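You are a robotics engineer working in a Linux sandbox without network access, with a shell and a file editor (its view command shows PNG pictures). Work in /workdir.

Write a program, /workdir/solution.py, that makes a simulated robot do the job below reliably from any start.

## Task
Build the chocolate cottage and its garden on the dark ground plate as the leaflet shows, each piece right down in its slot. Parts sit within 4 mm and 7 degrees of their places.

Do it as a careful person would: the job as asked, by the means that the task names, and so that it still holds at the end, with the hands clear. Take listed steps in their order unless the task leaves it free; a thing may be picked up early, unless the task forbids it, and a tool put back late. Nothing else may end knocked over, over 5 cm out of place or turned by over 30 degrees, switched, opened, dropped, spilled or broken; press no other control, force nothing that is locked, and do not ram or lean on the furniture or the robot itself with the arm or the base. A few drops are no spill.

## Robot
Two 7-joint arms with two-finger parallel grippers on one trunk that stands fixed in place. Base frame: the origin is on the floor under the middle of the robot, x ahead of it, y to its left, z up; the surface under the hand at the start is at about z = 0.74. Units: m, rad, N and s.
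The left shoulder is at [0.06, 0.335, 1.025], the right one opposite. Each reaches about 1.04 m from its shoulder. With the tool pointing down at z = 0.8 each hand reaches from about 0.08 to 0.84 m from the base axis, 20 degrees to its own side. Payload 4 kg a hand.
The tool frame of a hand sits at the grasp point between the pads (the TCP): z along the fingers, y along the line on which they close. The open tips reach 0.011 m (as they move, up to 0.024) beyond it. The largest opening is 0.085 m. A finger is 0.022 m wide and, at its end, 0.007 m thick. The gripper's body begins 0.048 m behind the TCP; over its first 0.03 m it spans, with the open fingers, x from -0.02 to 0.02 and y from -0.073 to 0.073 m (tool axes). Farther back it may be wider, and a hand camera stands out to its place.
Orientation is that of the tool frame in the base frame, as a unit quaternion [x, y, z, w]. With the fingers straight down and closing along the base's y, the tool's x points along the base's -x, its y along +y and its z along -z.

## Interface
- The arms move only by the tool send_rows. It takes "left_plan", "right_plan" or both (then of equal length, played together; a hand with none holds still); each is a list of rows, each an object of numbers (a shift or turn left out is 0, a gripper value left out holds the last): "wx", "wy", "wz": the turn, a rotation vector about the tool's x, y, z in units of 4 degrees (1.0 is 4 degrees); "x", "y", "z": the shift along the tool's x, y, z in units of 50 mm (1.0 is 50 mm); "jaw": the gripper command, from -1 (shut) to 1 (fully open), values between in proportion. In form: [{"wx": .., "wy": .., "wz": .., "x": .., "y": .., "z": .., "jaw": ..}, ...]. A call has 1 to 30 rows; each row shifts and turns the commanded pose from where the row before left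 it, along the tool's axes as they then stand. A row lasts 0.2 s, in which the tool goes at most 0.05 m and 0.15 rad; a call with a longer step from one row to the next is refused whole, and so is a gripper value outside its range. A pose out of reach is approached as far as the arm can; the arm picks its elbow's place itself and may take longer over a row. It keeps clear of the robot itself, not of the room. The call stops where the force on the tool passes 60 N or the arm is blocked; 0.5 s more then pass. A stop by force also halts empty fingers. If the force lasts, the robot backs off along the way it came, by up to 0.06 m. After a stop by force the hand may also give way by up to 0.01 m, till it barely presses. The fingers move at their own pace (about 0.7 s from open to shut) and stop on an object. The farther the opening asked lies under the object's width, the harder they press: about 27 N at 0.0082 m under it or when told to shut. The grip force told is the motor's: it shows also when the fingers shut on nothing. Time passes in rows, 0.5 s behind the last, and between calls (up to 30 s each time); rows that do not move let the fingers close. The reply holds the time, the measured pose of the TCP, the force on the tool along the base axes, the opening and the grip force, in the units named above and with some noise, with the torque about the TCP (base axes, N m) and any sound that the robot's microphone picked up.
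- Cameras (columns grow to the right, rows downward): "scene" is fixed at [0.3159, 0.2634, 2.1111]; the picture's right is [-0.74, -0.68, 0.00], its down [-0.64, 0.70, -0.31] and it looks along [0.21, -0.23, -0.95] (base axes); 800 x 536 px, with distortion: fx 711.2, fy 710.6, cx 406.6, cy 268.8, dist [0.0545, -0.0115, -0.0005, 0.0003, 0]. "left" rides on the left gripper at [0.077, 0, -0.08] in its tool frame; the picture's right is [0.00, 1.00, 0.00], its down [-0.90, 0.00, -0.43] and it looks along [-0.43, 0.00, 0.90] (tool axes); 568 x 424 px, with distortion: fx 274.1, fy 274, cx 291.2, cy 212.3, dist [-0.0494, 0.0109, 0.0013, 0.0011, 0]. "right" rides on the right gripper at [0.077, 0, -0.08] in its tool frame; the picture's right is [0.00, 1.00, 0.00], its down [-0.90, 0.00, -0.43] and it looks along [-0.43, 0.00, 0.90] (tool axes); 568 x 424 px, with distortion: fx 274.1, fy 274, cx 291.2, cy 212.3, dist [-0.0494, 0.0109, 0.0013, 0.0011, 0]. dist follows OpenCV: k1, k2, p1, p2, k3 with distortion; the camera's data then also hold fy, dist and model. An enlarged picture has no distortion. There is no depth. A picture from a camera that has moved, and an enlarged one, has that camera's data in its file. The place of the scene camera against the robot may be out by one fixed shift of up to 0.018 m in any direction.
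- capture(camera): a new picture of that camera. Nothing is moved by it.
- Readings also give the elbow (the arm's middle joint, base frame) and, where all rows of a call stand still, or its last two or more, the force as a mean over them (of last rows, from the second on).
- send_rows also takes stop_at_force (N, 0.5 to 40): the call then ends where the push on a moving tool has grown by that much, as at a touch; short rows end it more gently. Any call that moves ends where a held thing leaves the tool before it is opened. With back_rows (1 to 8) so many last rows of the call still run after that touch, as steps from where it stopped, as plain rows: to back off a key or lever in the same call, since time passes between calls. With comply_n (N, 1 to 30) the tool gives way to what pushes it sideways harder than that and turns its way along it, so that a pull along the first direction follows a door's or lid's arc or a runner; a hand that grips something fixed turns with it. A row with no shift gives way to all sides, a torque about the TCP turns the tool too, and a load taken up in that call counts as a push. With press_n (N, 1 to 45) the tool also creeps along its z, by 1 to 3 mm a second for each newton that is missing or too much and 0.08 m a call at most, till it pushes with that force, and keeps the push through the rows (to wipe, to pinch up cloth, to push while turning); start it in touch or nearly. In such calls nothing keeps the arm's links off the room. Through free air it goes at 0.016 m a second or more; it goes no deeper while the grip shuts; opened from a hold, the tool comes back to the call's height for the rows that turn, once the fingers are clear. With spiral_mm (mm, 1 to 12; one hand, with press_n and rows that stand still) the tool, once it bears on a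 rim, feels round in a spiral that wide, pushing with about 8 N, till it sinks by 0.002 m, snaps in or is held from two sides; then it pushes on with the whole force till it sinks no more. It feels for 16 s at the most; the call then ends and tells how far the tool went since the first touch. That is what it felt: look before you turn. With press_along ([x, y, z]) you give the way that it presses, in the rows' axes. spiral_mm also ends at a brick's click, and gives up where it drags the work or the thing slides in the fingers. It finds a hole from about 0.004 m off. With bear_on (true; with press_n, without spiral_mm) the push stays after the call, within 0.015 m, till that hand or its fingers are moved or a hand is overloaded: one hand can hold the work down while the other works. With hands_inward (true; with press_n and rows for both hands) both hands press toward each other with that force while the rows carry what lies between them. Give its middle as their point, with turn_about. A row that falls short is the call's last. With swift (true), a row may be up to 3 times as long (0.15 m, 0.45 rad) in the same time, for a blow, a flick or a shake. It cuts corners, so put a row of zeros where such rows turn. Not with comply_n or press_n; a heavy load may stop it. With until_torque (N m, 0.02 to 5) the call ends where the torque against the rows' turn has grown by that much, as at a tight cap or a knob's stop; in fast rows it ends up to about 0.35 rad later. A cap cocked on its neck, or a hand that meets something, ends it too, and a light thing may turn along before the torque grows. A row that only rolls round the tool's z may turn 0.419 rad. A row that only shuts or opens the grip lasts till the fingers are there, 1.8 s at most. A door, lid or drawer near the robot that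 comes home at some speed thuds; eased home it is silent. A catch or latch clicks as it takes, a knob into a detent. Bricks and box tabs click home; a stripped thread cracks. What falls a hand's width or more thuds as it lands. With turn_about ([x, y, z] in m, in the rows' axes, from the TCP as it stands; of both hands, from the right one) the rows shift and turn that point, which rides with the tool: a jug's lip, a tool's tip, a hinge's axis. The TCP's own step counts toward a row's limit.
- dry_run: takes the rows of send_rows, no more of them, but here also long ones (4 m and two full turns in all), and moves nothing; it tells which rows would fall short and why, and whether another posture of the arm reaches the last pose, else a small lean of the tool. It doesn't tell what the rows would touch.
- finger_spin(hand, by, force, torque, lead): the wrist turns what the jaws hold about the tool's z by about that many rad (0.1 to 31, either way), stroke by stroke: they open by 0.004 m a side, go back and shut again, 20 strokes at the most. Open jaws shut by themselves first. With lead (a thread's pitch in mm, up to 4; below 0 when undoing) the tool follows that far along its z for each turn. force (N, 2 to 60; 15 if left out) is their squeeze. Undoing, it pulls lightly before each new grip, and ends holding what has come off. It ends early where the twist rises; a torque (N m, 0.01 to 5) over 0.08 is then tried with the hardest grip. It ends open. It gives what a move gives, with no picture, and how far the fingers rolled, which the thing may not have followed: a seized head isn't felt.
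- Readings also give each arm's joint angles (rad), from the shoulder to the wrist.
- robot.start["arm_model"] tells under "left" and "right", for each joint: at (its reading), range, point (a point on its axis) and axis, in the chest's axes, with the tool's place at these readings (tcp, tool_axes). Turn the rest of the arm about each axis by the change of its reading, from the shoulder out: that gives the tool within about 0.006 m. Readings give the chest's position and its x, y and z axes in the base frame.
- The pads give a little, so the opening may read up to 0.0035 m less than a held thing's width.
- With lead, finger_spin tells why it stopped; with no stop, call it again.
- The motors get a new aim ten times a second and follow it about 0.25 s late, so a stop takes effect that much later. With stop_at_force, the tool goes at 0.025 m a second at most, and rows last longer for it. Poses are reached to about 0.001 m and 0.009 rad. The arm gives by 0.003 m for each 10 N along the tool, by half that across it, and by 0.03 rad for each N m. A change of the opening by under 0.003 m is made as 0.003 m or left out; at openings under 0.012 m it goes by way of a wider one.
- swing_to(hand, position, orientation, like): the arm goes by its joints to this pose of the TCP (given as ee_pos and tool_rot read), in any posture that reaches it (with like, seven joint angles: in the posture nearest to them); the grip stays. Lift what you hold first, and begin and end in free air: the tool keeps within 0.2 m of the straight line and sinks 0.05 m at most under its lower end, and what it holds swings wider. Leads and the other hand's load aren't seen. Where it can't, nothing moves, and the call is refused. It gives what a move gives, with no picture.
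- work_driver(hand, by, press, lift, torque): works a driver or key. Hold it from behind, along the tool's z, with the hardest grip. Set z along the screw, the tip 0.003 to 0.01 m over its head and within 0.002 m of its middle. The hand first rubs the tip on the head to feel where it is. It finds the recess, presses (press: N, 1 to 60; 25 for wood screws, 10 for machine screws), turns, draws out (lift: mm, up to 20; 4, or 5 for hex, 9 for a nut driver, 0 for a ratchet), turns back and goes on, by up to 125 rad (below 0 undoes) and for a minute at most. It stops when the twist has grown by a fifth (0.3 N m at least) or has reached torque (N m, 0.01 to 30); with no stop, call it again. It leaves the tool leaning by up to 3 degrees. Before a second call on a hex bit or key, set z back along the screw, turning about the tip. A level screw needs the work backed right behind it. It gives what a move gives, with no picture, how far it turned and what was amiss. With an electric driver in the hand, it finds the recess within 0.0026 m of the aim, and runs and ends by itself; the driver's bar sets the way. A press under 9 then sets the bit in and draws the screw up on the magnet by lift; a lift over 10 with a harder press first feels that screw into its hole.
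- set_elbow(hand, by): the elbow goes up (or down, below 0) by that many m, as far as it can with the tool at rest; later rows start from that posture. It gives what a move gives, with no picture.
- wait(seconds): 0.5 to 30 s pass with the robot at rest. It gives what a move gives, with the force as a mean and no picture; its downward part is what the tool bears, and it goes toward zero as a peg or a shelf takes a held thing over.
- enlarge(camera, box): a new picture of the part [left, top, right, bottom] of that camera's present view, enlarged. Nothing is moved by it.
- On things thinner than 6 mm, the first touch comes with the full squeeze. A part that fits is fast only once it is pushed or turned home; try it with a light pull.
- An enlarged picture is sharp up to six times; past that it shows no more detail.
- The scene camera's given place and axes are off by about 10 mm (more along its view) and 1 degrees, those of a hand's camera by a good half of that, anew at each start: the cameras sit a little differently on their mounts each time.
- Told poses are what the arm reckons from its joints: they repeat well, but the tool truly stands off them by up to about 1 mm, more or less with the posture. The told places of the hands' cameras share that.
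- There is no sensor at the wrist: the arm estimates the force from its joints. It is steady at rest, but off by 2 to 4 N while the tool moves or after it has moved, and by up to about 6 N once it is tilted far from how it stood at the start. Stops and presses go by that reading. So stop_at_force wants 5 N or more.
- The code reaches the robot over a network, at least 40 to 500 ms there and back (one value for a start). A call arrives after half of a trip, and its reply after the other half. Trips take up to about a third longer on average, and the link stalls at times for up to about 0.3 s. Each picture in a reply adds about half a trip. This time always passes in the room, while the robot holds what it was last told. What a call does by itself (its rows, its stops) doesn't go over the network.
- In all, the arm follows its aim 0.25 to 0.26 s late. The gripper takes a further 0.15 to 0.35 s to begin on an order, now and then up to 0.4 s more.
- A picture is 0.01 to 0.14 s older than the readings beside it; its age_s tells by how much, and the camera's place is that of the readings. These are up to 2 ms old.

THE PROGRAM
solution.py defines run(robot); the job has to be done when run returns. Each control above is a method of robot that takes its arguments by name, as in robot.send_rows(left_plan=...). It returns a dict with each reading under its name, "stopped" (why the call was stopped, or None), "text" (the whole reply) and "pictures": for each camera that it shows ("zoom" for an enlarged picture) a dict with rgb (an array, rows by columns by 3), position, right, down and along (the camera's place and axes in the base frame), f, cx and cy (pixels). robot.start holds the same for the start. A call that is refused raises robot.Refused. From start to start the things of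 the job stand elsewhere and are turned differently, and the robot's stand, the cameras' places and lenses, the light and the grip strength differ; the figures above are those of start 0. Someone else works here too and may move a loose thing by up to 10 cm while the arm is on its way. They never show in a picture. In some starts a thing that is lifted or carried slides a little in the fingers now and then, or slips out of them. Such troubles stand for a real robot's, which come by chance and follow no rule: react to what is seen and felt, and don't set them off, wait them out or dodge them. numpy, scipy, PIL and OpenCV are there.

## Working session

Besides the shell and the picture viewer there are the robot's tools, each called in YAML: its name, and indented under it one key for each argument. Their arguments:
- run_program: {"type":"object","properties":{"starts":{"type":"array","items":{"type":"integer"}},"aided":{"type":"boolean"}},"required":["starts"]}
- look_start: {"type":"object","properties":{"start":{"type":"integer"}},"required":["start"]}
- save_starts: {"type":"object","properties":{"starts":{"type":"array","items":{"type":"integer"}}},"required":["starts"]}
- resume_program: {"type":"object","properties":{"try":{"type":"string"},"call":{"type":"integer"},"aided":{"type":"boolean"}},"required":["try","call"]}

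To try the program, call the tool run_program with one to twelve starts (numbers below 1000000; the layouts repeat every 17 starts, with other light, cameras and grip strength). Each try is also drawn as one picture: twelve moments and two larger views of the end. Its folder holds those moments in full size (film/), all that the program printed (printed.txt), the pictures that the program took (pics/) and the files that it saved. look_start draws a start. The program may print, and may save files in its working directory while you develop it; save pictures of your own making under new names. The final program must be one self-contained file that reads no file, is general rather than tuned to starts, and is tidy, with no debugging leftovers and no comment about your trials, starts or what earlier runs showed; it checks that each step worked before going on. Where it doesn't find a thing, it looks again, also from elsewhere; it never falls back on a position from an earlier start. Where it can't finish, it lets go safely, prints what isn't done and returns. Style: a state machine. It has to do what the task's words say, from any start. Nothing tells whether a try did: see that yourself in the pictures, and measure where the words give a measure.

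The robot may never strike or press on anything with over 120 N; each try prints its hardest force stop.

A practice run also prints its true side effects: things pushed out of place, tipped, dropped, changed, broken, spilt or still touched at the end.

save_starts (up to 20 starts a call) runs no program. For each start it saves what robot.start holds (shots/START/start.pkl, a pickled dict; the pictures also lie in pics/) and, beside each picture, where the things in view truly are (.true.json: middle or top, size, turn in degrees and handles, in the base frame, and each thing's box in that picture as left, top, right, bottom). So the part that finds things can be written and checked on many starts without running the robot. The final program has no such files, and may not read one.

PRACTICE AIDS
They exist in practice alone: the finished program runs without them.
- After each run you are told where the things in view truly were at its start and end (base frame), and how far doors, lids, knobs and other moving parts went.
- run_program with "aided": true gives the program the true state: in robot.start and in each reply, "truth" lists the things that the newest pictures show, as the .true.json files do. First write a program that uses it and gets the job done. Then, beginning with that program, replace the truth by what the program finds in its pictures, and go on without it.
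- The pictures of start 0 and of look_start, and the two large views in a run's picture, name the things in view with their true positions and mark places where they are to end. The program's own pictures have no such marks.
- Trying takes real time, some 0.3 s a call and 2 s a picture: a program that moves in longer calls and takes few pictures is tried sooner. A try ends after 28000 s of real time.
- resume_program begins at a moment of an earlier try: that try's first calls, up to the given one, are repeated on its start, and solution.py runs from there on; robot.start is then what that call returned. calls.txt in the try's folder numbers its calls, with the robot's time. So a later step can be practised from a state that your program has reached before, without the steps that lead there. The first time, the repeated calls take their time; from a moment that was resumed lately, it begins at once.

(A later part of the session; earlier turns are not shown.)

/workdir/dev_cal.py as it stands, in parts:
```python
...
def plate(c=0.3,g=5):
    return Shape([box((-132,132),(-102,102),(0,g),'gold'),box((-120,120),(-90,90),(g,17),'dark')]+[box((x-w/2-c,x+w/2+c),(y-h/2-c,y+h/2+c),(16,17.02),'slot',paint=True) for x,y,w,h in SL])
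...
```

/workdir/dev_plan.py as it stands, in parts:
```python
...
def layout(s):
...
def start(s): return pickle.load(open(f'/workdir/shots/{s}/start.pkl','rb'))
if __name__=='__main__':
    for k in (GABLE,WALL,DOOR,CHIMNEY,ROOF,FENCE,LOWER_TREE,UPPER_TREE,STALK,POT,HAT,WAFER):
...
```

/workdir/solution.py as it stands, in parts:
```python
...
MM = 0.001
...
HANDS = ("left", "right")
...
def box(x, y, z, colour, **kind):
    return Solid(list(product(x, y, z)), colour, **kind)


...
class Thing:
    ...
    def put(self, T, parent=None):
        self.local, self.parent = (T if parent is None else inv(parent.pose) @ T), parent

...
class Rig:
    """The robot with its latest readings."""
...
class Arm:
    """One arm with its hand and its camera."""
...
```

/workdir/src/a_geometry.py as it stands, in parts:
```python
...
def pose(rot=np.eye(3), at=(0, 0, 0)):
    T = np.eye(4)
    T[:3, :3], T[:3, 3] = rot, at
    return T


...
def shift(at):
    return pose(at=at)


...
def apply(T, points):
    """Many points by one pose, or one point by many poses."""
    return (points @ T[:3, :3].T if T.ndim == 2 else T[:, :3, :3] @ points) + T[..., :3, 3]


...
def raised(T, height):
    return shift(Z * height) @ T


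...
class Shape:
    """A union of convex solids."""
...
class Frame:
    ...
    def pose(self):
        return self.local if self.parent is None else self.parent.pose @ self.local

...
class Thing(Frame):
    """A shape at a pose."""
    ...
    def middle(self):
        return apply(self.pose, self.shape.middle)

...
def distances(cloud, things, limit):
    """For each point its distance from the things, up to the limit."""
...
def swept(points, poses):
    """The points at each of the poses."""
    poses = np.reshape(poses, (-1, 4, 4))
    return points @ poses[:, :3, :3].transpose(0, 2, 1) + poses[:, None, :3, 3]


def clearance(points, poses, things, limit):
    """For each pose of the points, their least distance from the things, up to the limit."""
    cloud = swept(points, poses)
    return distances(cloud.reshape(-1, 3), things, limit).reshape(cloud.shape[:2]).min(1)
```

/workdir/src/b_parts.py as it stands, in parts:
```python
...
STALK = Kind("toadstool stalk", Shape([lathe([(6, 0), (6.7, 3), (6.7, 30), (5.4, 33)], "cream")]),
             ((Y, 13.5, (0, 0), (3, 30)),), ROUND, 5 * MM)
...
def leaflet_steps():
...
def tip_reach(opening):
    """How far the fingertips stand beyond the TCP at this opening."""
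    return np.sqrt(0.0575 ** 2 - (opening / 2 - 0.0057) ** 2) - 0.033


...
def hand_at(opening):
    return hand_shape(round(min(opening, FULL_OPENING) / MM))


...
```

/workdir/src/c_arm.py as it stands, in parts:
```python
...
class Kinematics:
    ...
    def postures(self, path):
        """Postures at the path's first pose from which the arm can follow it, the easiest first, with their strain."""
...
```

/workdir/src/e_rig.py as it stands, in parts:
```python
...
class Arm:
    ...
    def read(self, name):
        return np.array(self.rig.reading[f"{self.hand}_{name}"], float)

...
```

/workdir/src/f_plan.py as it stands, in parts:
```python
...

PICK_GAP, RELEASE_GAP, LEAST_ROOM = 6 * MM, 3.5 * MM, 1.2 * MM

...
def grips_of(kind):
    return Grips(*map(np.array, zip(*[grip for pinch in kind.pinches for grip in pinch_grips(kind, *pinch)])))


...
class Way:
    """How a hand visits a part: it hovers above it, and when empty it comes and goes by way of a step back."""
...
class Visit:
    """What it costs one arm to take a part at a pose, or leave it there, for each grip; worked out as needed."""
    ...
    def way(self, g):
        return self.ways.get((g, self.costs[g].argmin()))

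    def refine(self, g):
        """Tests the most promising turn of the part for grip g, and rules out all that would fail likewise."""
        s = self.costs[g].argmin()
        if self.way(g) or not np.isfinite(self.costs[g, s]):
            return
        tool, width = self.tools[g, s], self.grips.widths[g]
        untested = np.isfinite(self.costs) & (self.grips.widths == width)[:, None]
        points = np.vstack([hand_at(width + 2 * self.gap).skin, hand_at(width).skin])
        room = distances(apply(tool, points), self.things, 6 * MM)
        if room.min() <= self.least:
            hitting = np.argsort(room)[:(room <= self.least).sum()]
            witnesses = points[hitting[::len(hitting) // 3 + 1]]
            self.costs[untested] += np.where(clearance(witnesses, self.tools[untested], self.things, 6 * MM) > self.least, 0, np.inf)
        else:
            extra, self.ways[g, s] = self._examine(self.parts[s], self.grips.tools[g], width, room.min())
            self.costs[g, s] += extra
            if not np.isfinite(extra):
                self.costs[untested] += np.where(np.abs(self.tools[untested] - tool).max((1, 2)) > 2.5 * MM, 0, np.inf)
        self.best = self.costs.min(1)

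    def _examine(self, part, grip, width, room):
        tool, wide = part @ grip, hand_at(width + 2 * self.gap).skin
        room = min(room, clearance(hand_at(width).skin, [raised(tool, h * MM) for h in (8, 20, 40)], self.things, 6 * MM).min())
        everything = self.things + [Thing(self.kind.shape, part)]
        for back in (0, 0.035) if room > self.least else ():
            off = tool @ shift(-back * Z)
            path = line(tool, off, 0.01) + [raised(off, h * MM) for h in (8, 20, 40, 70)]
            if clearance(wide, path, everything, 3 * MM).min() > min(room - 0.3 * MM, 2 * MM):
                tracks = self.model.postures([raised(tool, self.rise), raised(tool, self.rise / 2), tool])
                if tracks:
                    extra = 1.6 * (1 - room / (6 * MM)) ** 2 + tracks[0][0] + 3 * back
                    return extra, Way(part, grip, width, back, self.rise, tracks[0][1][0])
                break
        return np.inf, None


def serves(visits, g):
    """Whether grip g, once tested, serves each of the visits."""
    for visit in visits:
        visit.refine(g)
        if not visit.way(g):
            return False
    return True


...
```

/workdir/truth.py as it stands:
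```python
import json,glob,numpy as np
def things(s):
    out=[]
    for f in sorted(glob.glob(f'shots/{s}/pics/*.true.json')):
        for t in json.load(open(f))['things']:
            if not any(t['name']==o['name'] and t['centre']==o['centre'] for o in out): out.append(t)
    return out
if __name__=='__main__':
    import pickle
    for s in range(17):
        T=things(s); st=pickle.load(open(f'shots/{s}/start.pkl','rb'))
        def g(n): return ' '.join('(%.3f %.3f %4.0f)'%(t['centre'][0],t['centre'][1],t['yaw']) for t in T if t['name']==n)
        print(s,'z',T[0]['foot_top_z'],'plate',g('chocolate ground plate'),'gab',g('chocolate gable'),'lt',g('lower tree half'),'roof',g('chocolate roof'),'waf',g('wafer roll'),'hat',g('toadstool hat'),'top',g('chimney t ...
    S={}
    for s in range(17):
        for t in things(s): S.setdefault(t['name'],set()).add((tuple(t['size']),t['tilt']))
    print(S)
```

```bash
cd /workdir && python3 - <<'E'
p='/workdir/src/f_plan.py'; s=open(p).read()
a=s.index("    def refine(self, g):"); b=s.index("def serves(")
s=s[:a]+'''    def refine(self, g):
        """Tests the most promising turn of the part for grip g, and rules out all that would fail likewise."""
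        s = self.costs[g].argmin()
        if self.way(g) or not np.isfinite(self.costs[g, s]):
            return
        tool, width = self.tools[g, s], self.grips.widths[g]
        room, back, failures = self._room(tool, width)
        tracks = [] if failures else self.model.postures([raised(tool, self.rise), raised(tool, self.rise / 2), tool])
        if tracks:
            self.ways[g, s] = Way(self.parts[s], self.grips.tools[g], width, back, self.rise, tracks[0][1][0])
            self.costs[g, s] += 1.6 * (1 - room / AMPLE_ROOM) ** 2 + tracks[0][0] + 3 * back
        else:
            self.costs[g, s] = np.inf
            rest = np.isfinite(self.costs) & (self.grips.widths == width)[:, None]
            failures = failures or [lambda tools: np.abs(tools - tool).max((1, 2)) < 0.01]
            self.costs[rest] += np.where(np.all([fails(self.tools[rest]) for fails in failures], axis=0), np.inf, 0)
        self.best = self.costs.min(1)

    def _room(self, tool, width):
        """The hand's room and its step back; or else tests for the tool poses that fail as this one does."""
        wide, room = width + 2 * self.gap, AMPLE_ROOM
        for opening, heights in ((wide, (0,)), (width, (0, 8, 20, 40))):
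            spare, fails = self._sweep(tool, opening, [(0, h * MM) for h in heights], self.things)
            room = min(room, spare)
            if room <= self.least:
                return room, 0, [fails]
        exits, everything = [], self.things + [Thing(self.kind.shape, self.parts[0])]
        for back in (0, 0.035):
            moves = [(back * k / 3, 0) for k in (1, 2, 3) if back] + [(back, h * MM) for h in (8, 16, 26, 40, 70)]
            spare, fails = self._sweep(tool, wide, moves, everything)
            if spare > max(self.least, 0 if back else min(room - MM, 2.5 * MM)):
                return min(room, spare + 2.5 * MM), back, []
            exits.append(fails)
        return room, 0, exits

    def _sweep(self, tool, opening, moves, things):
        def moved(tools, back, height):
            return raised(tools @ shift(-back * Z), height)

        points = hand_at(opening).skin
        cloud = swept(points, [moved(tool, *move) for move in moves])
        room = distances(cloud.reshape(-1, 3), things, AMPLE_ROOM).reshape(len(moves), -1)
        worst = room.min(1).argmin()
        hitting = np.argsort(room[worst])[:(room[worst] <= self.least).sum() or 1]
        witnesses = points[hitting[::len(hitting) // 3 + 1]]
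        return room.min(), lambda tools: clearance(witnesses, moved(tools, *moves[worst]), things, AMPLE_ROOM) <= self.least


'''+s[b:]
s=s.replace("PICK_GAP, RELEASE_GAP, LEAST_ROOM = 6 * MM, 3.5 * MM, 1.2 * MM","PICK_GAP, RELEASE_GAP = 6 * MM, 3.5 * MM       # between each open jaw and the part\nLEAST_ROOM, AMPLE_ROOM = 1.2 * MM, 6 * MM      # between the hand and other things")
open(p,'w').write(s)
E
(python3 dev_plan.py 0 1 2 > /tmp/p0.txt 2>&1 &  python3 dev_plan.py 3 4 5 > /tmp/p1.txt 2>&1; wait); cat /tmp/p0.txt /tmp/p1.txt | sed 's/tip \[[^]]*\]//; s/spare/sp/g; s/back  0//g; s/camz/c/g; s/tilt/t/g' | cut -c1-150
```

```text
gable 19700 1.8; side wall 19242 1.3; door 13634 0.2; chimney 10340 0.4; roof 10452 0.2; fence 13328 0.3; lower tree half 14314 0.6; upper tree half 1
0 back gable      0.0/0.6s l 5.2 w76 g2.3  | t 30 c  0.5 sp 271 back 35 room 4.1 | t 30 c  0.5 sp  40 back 35 room 10.0
      PASS l 2.1 w8 8 t 45 c  0.7 sp 103  room 10.0 | t 60 c  0.9 sp  27  room 10.0 [ 0.6  -0.02  0.87]
0 front gable     0.0/0.8s l 1.7 w8 g0.1  | t 45 c  0.7 sp  56  room 10.0 | t 45 c  0.7 sp  41  room 10.0
0 right wall      0.0/2.2s l 2.0 w8 g0.1  | t 30 c  0.5 sp 216  room 10.0 | t 30 c  0.5 sp  32  room 5.6
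0 left wall       0.0/1.3s l 1.2 w8 g0.1  | t 30 c  0.5 sp 169  room 10.0 | t 30 c  0.5 sp  67  room 5.6
0 chimney         0.0/3.6s l 2.0 w20 g0.1  | t 45 c  0.7 sp  94  room 10.0 | t 45 c  0.7 sp  61  room 10.0
0 door            0.0/2.2s l 2.2 w26 g0.6  | t 15 c  0.3 sp 264  room 6.7 | t 15 c  0.3 sp  40  room 3.1
0 right roof      0.0/0.5s r 1.1 w57 g0.4  | t 15 c  0.3 sp  67  room 7.9 | t 42 c  0.2 sp 147 back 35 room 5.6
0 left roof       0.0/0.3s NO DIRECT
      PASS r 3.7 w57 57 t 45 c  0.7 sp 209  room 3.2 | t 42 c -0.2 sp  72 back 35 room 2.2 [0.58 0.02 0.91]
0 chimney top     0.3/3.4s l 1.5 w17 g0.0  | t 45 c  0.7 sp 200  room 6.6 | t 45 c  0.7 sp  94  room 6.2
0 wafer roll      0.1/2.0s r 2.5 w11 g0.5  | t 15 c  0.3 sp 147  room 2.5 | t 15 c  0.3 sp  81  room 3.6
0 toadstool stalk 0.3/19.3s NO DIRECT
      PASS l inf NONE
0 lower tree half 0.0/0.7s r 1.8 w6 g0.2  | t 45 c  0.7 sp 115  room 10.0 | t 45 c  0.7 sp  33  room 4.6
0 toadstool hat   0.2/5.5s l 3.5 w36 g0.3  | t 45 c  0.7 sp 191  room 3.3 | t 45 c  0.7 sp 103 back 35 room 3.1
0 upper tree half 0.0/0.8s r 2.3 w6 g0.7  | t 30 c  0.5 sp 111  room 10.0 | t 30 c  0.5 sp  79  room 2.5
0 middle fence    0.0/2.3s r 1.1 w46 g0.5  | t 15 c  0.3 sp 282  room 8.5 | t 15 c  0.3 sp 102  room 6.5
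0 left fence      0.0/0.8s r 0.7 w6 g0.0  | t 15 c  0.3 sp 171  room 9.8 | t 15 c  0.3 sp  57  room 8.7
0 right fence     0.0/3.1s r 0.4 w6 g0.1  | t 15 c  0.3 sp 174  room 5.8 | t 15 c  0.3 sp 111  room 4.4
1 back gable      0.1/0.4s l 0.9 w8 g0.1  | t 30 c  0.5 sp  80  room 10.0 | t 30 c  0.5 sp  61  room 10.0
1 front gable     0.0/1.2s l 1.1 w8 g0.2  | t 15 c  0.3 sp  43  room 10.0 | t 15 c  0.3 sp  59  room 10.0
1 right wall      0.0/2.2s r 2.3 w8 g0.2  | t 45 c  0.7 sp  61  room 10.0 | t 45 c  0.7 sp 188  room 4.8
1 left wall       0.0/2.1s l 1.5 w8 g0.1  | t 30 c  0.5 sp 147  room 10.0 | t 30 c  0.5 sp  62  room 5.6
1 chimney         0.0/2.3s l 1.2 w20 g0.1  | t 45 c  0.7 sp 319  room 10.0 | t 45 c  0.7 sp  72  room 10.0
1 door            0.0/2.6s l 2.8 w26 g0.6  | t 15 c  0.3 sp 304  room 6.7 | t 15 c  0.3 sp  26  room 3.1
1 right roof      0.0/0.6s r 1.5 w57 g0.6  | t 15 c  0.3 sp  57  room 9.0 | t 42 c  0.2 sp  50 back 35 room 4.6
1 left roof       0.0/0.2s NO DIRECT
      PASS r 3.6 w57 57 t 45 c  0.7 sp 188  room 3.9 | t 42 c -0.2 sp 189 back 35 room 2.2 [0.58 0.02 0.91]
1 chimney top     0.3/12.2s r 4.6 w17 g0.3  | t 60 c  0.9 sp  31  room 5.1 | t 60 c  0.9 sp 106  room 8.1
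1 wafer roll      0.1/1.9s r 2.4 w11 g0.5  | t 15 c  0.3 sp 103  room 2.4 | t 15 c  0.3 sp  94  room 3.5
1 toadstool stalk 0.3/17.7s NO DIRECT
      PASS l inf NONE
1 lower tree half 0.0/0.2s NO DIRECT
      PASS r 1.3 w6 6 t 45 c  0.7 sp  84  room 7.1 | t 45 c  0.7 sp 195  room 10.0 [ 0.59 -0.    0.89]
1 toadstool hat   0.2/3.6s r 3.1 w36 g0.3  | t 45 c  0.7 sp  45  room 3.3 | t 45 c  0.7 sp 135  room 10.0
1 upper tree half 0.0/0.9s r 2.0 w6 g0.7  | t 30 c  0.5 sp  76  room 10.0 | t 30 c  0.5 sp 143  room 2.5
1 middle fence    0.0/4.9s r 1.4 w6 g0.1  | t 15 c  0.3 sp 200  room 5.7 | t 15 c  0.3 sp  53  room 4.6
1 left fence      0.0/1.8s r 0.9 w6 g0.0  | t  0 c  0.0 sp 148  room 10.0 | t  0 c  0.0 sp  59  room 9.5
1 right fence     0.0/5.8s r 1.2 w6 g0.1  | t 15 c  0.3 sp 152  room 4.4 | t 15 c  0.3 sp  43  room 3.3
2 back gable      0.1/0.7s l 1.8 w8 g0.3  | t 45 c  0.7 sp 125  room 10.0 | t 45 c  0.7 sp  38  room 10.0
2 front gable     0.0/0.5s l 0.8 w8 g0.1  | t 30 c  0.5 sp  72  room 10.0 | t 30 c  0.5 sp  62  room 10.0
2 right wall      0.0/2.5s l 1.7 w8 g0.1  | t 30 c  0.5 sp 236  room 10.0 | t 30 c  0.5 sp  42  room 5.6
2 left wall       0.0/1.9s l 1.2 w8 g0.1  | t 30 c  0.5 sp 188  room 10.0 | t 30 c  0.5 sp  87  room 5.6
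2 chimney         0.0/4.4s l 2.1 w20 g0.1  | t 45 c  0.7 sp 111  room 10.0 | t 45 c  0.7 sp  57  room 10.0
2 door            0.0/1.9s l 2.0 w26 g0.6  | t 15 c  0.3 sp 264  room 6.7 | t 15 c  0.3 sp  56  room 3.1
2 right roof      0.0/0.6s r 1.1 w57 g0.4  | t 15 c  0.3 sp  71  room 8.8 | t 42 c  0.2 sp 130 back 35 room 5.6
2 left roof       0.0/0.4s NO DIRECT
      PASS r 3.6 w57 57 t 60 c  0.9 sp 182  room 2.6 | t 40 c -0.0 sp  66 back 35 room 2.7 [0.58 0.01 0.91]
2 chimney top     0.3/2.7s l 1.6 w17 g0.0  | t 45 c  0.7 sp  58  room 6.6 | t 45 c  0.7 sp 107  room 6.2
2 wafer roll      0.1/2.3s r 2.4 w11 g0.4  | t 15 c  0.3 sp 120  room 2.3 | t 15 c  0.3 sp  83  room 3.4
2 toadstool stalk 0.3/17.5s l 2.8 w14 g0.2  | t 30 c  0.5 sp 299  room 5.9 | t 30 c  0.5 sp  44  room 1.9
2 lower tree half 0.0/2.7s r 2.2 w6 g0.2  | t 45 c  0.7 sp 111  room 10.0 | t 45 c  0.7 sp  26  room 4.6
2 toadstool hat   0.2/4.2s l 3.7 w36 g0.3  | t 45 c  0.7 sp 140  room 3.3 | t 45 c  0.7 sp  90 back 35 room 3.1
2 upper tree half 0.0/0.9s r 2.2 w6 g0.7  | t 30 c  0.5 sp 105  room 10.0 | t 30 c  0.5 sp 112  room 2.5
2 middle fence    0.0/3.9s r 1.3 w46 g0.5  | t 15 c  0.3 sp 290  room 7.1 | t 15 c  0.3 sp 128  room 5.1
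2 left fence      0.0/2.0s r 0.7 w6 g0.0  | t 15 c  0.3 sp 169  room 10.0 | t 15 c  0.3 sp  73  room 8.9
2 right fence     0.0/3.8s r 0.5 w6 g0.1  | t 15 c  0.3 sp 176  room 5.8 | t 15 c  0.3 sp 107  room 4.4
gable 19700 2.2; side wall 19242 1.4; door 13634 0.3; chimney 10340 0.4; roof 10452 0.3; fence 13328 0.3; lower tree half 14314 0.5; upper tree half 1
3 back gable      0.1/0.8s l 2.0 w8 g0.3  | t 45 c  0.7 sp 110  room 10.0 | t 45 c  0.7 sp  33  room 10.0
3 front gable     0.1/0.5s l 1.0 w8 g0.1  | t 30 c  0.5 sp  68  room 10.0 | t 30 c  0.5 sp  54  room 10.0
3 right wall      0.0/2.4s r 2.3 w8 g0.2  | t 45 c  0.7 sp  70  room 10.0 | t 45 c  0.7 sp 179  room 4.8
3 left wall       0.0/2.0s l 1.4 w8 g0.1  | t 30 c  0.5 sp 183  room 10.0 | t 30 c  0.5 sp  53  room 5.6
3 chimney         0.0/8.5s r 2.5 w20 g0.1  | t 30 c  0.5 sp  24  room 10.0 | t 30 c  0.5 sp 111  room 10.0
3 door            0.0/2.4s r 2.6 w26 g0.6  | t 15 c  0.3 sp  68  room 6.7 | t 15 c  0.3 sp  99  room 3.1
3 right roof      0.0/0.6s r 1.1 w57 g0.4  | t 15 c  0.3 sp  85  room 8.8 | t 42 c  0.2 sp  74 back 35 room 5.6
3 left roof       0.0/0.3s NO DIRECT
      PASS r 4.6 w57 57 t 15 c  0.3 sp  95  room 4.9 | t 67 c -0.7 sp 233 back 35 room 1.9 [0.57 0.02 0.92]
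3 chimney top     0.3/14.4s l 1.5 w17 g0.0  | t 45 c  0.7 sp 122  room 6.6 | t 45 c  0.7 sp  83  room 6.2
3 wafer roll      0.1/2.0s r 2.4 w11 g0.5  | t 15 c  0.3 sp 167  room 2.4 | t 15 c  0.3 sp  79  room 3.5
3 toadstool stalk 0.3/16.2s l 2.8 w14 g0.0  | t 45 c  0.7 sp 250  room 6.3 | t 45 c  0.7 sp  39  room 4.3
3 lower tree half 0.0/1.3s l 2.0 w6 g0.1  | t 45 c  0.7 sp  56  room 10.0 | t 45 c  0.7 sp  82  room 10.0
3 toadstool hat   0.2/4.8s r 3.7 w36 g0.3  | t 45 c  0.7 sp  27  room 3.3 | t 45 c  0.7 sp 135  room 10.0
3 upper tree half 0.0/2.0s r 2.4 w6 g0.7  | t 30 c  0.5 sp 126  room 10.0 | t 30 c  0.5 sp 102  room 2.5
3 middle fence    0.0/2.2s r 1.0 w46 g0.5  | t 15 c  0.3 sp 299  room 8.3 | t 15 c  0.3 sp 113  room 6.3
3 left fence      0.0/2.0s r 0.9 w6 g0.0  | t 15 c  0.3 sp 162  room 7.5 | t 15 c  0.3 sp  50  room 6.4
3 right fence     0.0/0.8s r 0.7 w6 g0.1  | t 15 c  0.3 sp 174  room 5.8 | t 15 c  0.3 sp  63  room 4.4
4 back gable      0.0/1.9s r 4.1 w8 g0.2  | t 60 c  0.9 sp  23  room 3.2 | t 60 c  0.9 sp  71  room 10.0
4 front gable     0.0/0.6s l 1.6 w8 g0.3  | t 30 c  0.5 sp  45  room 10.0 | t 30 c  0.5 sp  35  room 10.0
4 right wall      0.0/2.3s l 1.2 w8 g0.1  | t 30 c  0.5 sp 204  room 10.0 | t 30 c  0.5 sp  81  room 5.6
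4 left wall       0.0/2.1s l 1.0 w8 g0.1  | t 30 c  0.5 sp 159  room 10.0 | t 30 c  0.5 sp 107  room 5.4
4 chimney         0.0/12.3s l 1.3 w20 g0.1  | t 30 c  0.5 sp 225  room 10.0 | t 30 c  0.5 sp  53  room 10.0
4 door            0.0/2.1s l 1.6 w26 g0.6  | t 15 c  0.3 sp 285  room 6.7 | t 15 c  0.3 sp  84  room 3.1
4 right roof      0.0/0.6s r 1.4 w57 g0.4  | t 15 c  0.3 sp  79  room 8.8 | t 42 c  0.2 sp 174 back 35 room 5.6
4 left roof       0.0/0.4s NO DIRECT
      PASS r 4.7 w57 57 t 30 c  0.5 sp 175  room 2.4 | t 67 c -0.7 sp 278 back 35 room 1.9 [0.57 0.03 0.92]
4 chimney top     0.3/9.4s l 1.4 w17 g0.0  | t 45 c  0.7 sp  94  room 6.6 | t 45 c  0.7 sp 125  room 6.2
4 wafer roll      0.1/2.2s r 2.7 w11 g0.5  | t 15 c  0.3 sp 109  room 2.4 | t 15 c  0.3 sp  70  room 3.5
4 toadstool stalk 0.3/17.5s r 1.2 w14 g0.0  | t 30 c  0.5 sp  97  room 7.3 | t 30 c  0.5 sp 220  room 6.1
4 lower tree half 0.0/0.7s r 1.5 w6 g0.2  | t 45 c  0.7 sp  95  room 10.0 | t 45 c  0.7 sp  51  room 4.6
4 toadstool hat   0.2/5.8s r 2.9 w36 g0.3  | t 45 c  0.7 sp  48  room 3.3 | t 45 c  0.7 sp 160  room 10.0
4 upper tree half 0.0/1.9s r 2.8 w6 g0.7  | t 30 c  0.5 sp  88  room 10.0 | t 30 c  0.5 sp  46  room 2.5
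4 middle fence    0.0/2.3s r 1.4 w46 g0.5  | t 15 c  0.3 sp 281  room 8.9 | t 15 c  0.3 sp  77  room 6.9
4 left fence      0.0/2.2s r 1.0 w6 g0.1  | t 15 c  0.3 sp 160  room 7.9 | t 15 c  0.3 sp  48  room 6.0
4 right fence     0.0/0.7s r 0.5 w6 g0.1  | t 15 c  0.3 sp 152  room 5.8 | t 15 c  0.3 sp 122  room 4.4
5 back gable      0.0/0.4s l 4.0 w76 g2.2  | t 15 c  0.3 sp 179 back 35 room 4.6 | t 15 c  0.3 sp  39 back 35 room 10.0
5 front gable     0.0/0.5s l 1.0 w8 g0.1  | t 30 c  0.5 sp  57  room 10.0 | t 30 c  0.5 sp  50  room 10.0
5 right wall      0.0/1.4s l 1.2 w8 g0.1  | t 15 c  0.3 sp 208  room 10.0 | t 15 c  0.3 sp  44  room 5.9
5 left wall       0.0/0.8s l 0.8 w8 g0.1  | t 15 c  0.3 sp 159  room 10.0 | t 15 c  0.3 sp  60  room 8.6
5 chimney         0.1/2.5s l 1.2 w20 g0.1  | t 30 c  0.5 sp 173  room 10.0 | t 30 c  0.5 sp  80  room 10.0
5 door            0.0/2.4s l 1.6 w26 g0.6  | t 15 c  0.3 sp 231  room 6.7 | t 15 c  0.3 sp 112  room 3.1
5 right roof      0.0/1.1s r 1.9 w57 g0.4  | t 15 c  0.3 sp  82  room 8.8 | t 42 c  0.2 sp 231 back 35 room 5.6
5 left roof       0.0/0.4s NO DIRECT
      PASS r 4.8 w57 57 t 15 c  0.3 sp  85  room 5.3 | t 67 c -0.7 sp 327 back 35 room 2.0 [0.57 0.   0.92]
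5 chimney top     0.3/2.8s l 1.1 w17 g0.1  | t 30 c  0.5 sp  75  room 6.2 | t 30 c  0.5 sp  82  room 5.8
5 wafer roll      0.1/1.9s r 1.6 w11 g0.1  | t  0 c  0.0 sp  72  room 3.8 | t  0 c  0.0 sp  50  room 4.6
5 toadstool stalk 0.3/20.4s NO DIRECT
      PASS l inf NONE
5 lower tree half 0.0/0.3s r 0.9 w6 g0.1  | t 30 c  0.5 sp  76  room 10.0 | t 30 c  0.5 sp  62  room 9.0
5 toadstool hat   0.2/5.1s r 2.9 w36 g0.3  | t 45 c  0.7 sp  47  room 3.3 | t 45 c  0.7 sp 225  room 10.0
5 upper tree half 0.0/1.6s r 2.7 w6 g0.7  | t 30 c  0.5 sp  59  room 10.0 | t 30 c  0.5 sp  73  room 2.5
5 middle fence    0.0/4.0s r 1.3 w46 g0.5  | t 15 c  0.3 sp 282  room 8.3 | t 15 c  0.3 sp 105  room 6.3
5 left fence      0.0/2.1s r 0.7 w6 g0.0  | t 15 c  0.3 sp 151  room 10.0 | t 15 c  0.3 sp  81  room 8.9
5 right fence     0.0/0.8s r 0.5 w6 g0.1  | t 15 c  0.3 sp 129  room 5.8 | t 15 c  0.3 sp 171  room 4.4
```

```bash
cd /workdir && cat > /tmp/t.py <<'E'
import sys; sys.argv=['x']; sys.path.insert(0,'/workdir')
exec(open('/workdir/dev_plan.py').read().split("if __name__")[0])
table=Thing(Shape([box((400,1300),(-800,800),(-40,0),'table')]),shift(Z*0.74))
class Rb: start=start(0)
rig=Rig(Rb); arms={h:Arm(rig,h) for h in HANDS}; W=layout(0); plate=W[0]; done=[]
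for st in leaflet_steps():
    piece=min([x for x in W if x.kind is st.kind and x not in done],key=lambda x:x.middle[0])
    if st.kind is STALK: break
    piece.put(plate.pose@st.seat,plate); done.append(piece)
G=grips_of(STALK); env=[x for x in W if x is not piece]+[table]
V=(Visit(arms['left'],STALK,G,piece.pose,env,PICK_GAP,0.08),Visit(arms['left'],STALK,G,plate.pose@st.seat,env,RELEASE_GAP,0.13))
for k in range(200):
    tot=G.costs+V[0].best+V[1].best; g=tot.argmin(); ok=serves(V,g)
    if k<12 or k%15==0: print(k,g,round(tot[g],2),ok,[int(np.isfinite(v.costs).sum()) for v in V],[bool(v.way(g)) for v in V],apply(G.tools[g],Z*tip_reach(0.0135))*1000,G.tools[g][:3,2])
E
python3 /tmp/t.py
```

```text
0 5021 0.34 False [59382, 40102] [False, False] [8.79 0.   6.78] [ 0.5   0.   -0.87]
1 4953 0.35 False [59382, 40102] [False, False] [ 9.25  0.   13.98] [ 0.5   0.   -0.87]
2 6354 0.35 False [58897, 40102] [False, False] [-7.95  0.   13.23] [-0.5   0.   -0.87]
3 4953 0.35 False [58897, 40102] [False, False] [ 9.25  0.   13.98] [ 0.5   0.   -0.87]
4 4951 0.35 False [58897, 40102] [False, False] [ 8.5   0.   15.28] [ 0.5   0.   -0.87]
5 4981 0.35 False [58897, 40102] [False, False] [ 6.77  0.   14.28] [ 0.5   0.   -0.87]
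6 6322 0.35 False [58897, 40102] [False, False] [-5.47  0.   13.53] [-0.5   0.   -0.87]
7 6352 0.35 False [58897, 40102] [False, False] [-7.2   0.   14.53] [-0.5   0.   -0.87]
8 6382 0.35 False [58897, 40102] [False, False] [-8.93  0.   15.53] [-0.5   0.   -0.87]
9 6384 0.35 False [58897, 40102] [False, False] [-9.68  0.   14.23] [-0.5   0.   -0.87]
10 4951 0.35 False [58897, 40102] [False, False] [ 8.5   0.   15.28] [ 0.5   0.   -0.87]
11 4981 0.35 False [58897, 40102] [False, False] [ 6.77  0.   14.28] [ 0.5   0.   -0.87]
15 6384 0.35 False [58897, 40102] [False, False] [-9.68  0.   14.23] [-0.5   0.   -0.87]
30 6380 0.35 False [58897, 40102] [False, False] [-8.18  0.   16.83] [-0.5   0.   -0.87]
45 6412 0.35 False [58897, 40102] [False, False] [-10.67   0.    16.53] [-0.5   0.   -0.87]
60 6258 0.36 False [58897, 28295] [False, False] [-0.5   0.   14.13] [-0.5   0.   -0.87]
75 5065 0.38 False [58897, 25410] [False, False] [-0.68  0.   15.17] [ 0.5   0.   -0.87]
90 5063 0.41 False [58897, 25410] [False, False] [-1.43  0.   16.47] [ 0.5   0.   -0.87]
105 6286 0.44 False [58897, 21958] [False, False] [-1.49  0.   16.42] [-0.5   0.   -0.87]
120 5037 0.47 False [58897, 21958] [False, False] [ 1.8   0.   14.88] [ 0.5   0.   -0.87]
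135 6290 0.48 False [58897, 21958] [False, False] [-2.99  0.   13.83] [-0.5   0.   -0.87]
150 5063 0.53 False [58897, 20759] [False, False] [-1.43  0.   16.47] [ 0.5   0.   -0.87]
165 6226 0.6 False [58897, 20759] [False, False] [ 1.98  0.   14.42] [-0.5   0.   -0.87]
180 6226 0.64 False [58897, 20714] [False, False] [ 1.98  0.   14.42] [-0.5   0.   -0.87]
195 5093 0.76 False [58897, 20714] [False, False] [-2.41  0.   14.17] [ 0.5   0.   -0.87]
```

```bash
cd /workdir && python3 - <<'E'
p='/workdir/src/f_plan.py'; s=open(p).read()
s=s.replace('''            self.costs[g, s] += 1.6 * (1 - room / AMPLE_ROOM) ** 2 + tracks[0][0] + 3 * back
''','''            extra = 1.6 * (1 - room / AMPLE_ROOM) ** 2 + tracks[0][0] + 3 * back
            self.costs[g] += [extra if k == s else 0 if (g, k) in self.ways else min(extra, 0.6) for k in range(len(self.parts))]
''')
s=s.replace("[(0, h * MM) for h in heights], self.things)","[(0, h * MM) for h in heights], self.things, self.least)")
s=s.replace('''            spare, fails = self._sweep(tool, wide, moves, everything)
            if spare > max(self.least, 0 if back else min(room - MM, 2.5 * MM)):
''','''            least = self.least if back else max(self.least, min(room - MM, 2.5 * MM))
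            spare, fails = self._sweep(tool, wide, moves, everything, least)
            if spare > least:
''')
s=s.replace("def _sweep(self, tool, opening, moves, things):","@staticmethod\n    def _sweep(tool, opening, moves, things, least):")
s=s.replace("(room[worst] <= self.least).sum()","(room[worst] <= least).sum()").replace("things, AMPLE_ROOM) <= self.least","things, AMPLE_ROOM) <= least")
open(p,'w').write(s)
E
python3 /tmp/t.py | tail -16
```

```text
9 6226 0.43 False [58897, 21300] [False, False] [ 1.98  0.   14.42] [-0.5   0.   -0.87]
10 5093 0.47 False [58897, 21300] [False, False] [-2.41  0.   14.17] [ 0.5   0.   -0.87]
11 5063 0.47 False [58897, 21300] [True, False] [-1.43  0.   16.47] [ 0.5   0.   -0.87]
15 5091 0.62 False [58897, 21300] [True, False] [-3.16  0.   15.47] [ 0.5   0.   -0.87]
30 4479 0.78 False [58897, 21269] [False, False] [10.61  0.   16.56] [ 0.71  0.   -0.71]
45 4443 0.78 False [58897, 21269] [True, False] [ 8.84  0.   21.16] [ 0.71  0.   -0.71]
60 4469 0.82 False [58897, 21269] [True, False] [ 5.3   0.   21.87] [ 0.71  0.   -0.71]
75 6858 0.86 True [58897, 20657] [True, True] [-12.66   0.    18.62] [-0.71  0.   -0.71]
90 4425 0.95 False [58897, 20636] [False, False] [16.62  0.   16.21] [ 0.71  0.   -0.71]
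105 4527 1.0 False [58897, 20636] [True, False] [ 1.41  0.   20.1 ] [ 0.71  0.   -0.71]
120 4849 1.16 True [58897, 14877] [True, True] [ 9.2   0.   26.07] [ 0.5   0.   -0.87]
135 4389 1.28 True [58897, 14877] [True, True] [14.85  0.   20.81] [ 0.71  0.   -0.71]
150 4525 1.33 False [58897, 14877] [True, False] [ 0.35  0.   21.16] [ 0.71  0.   -0.71]
165 3979 1.36 False [58897, 14877] [False, False] [ 9.12  0.   17.8 ] [ 0.87  0.   -0.5 ]
180 7360 1.36 False [58897, 14877] [False, False] [-11.73   0.    19.32] [-0.87  0.   -0.5 ]
195 3915 1.36 False [58897, 14877] [False, False] [11.12  0.   21.27] [ 0.87  0.   -0.5 ]
```

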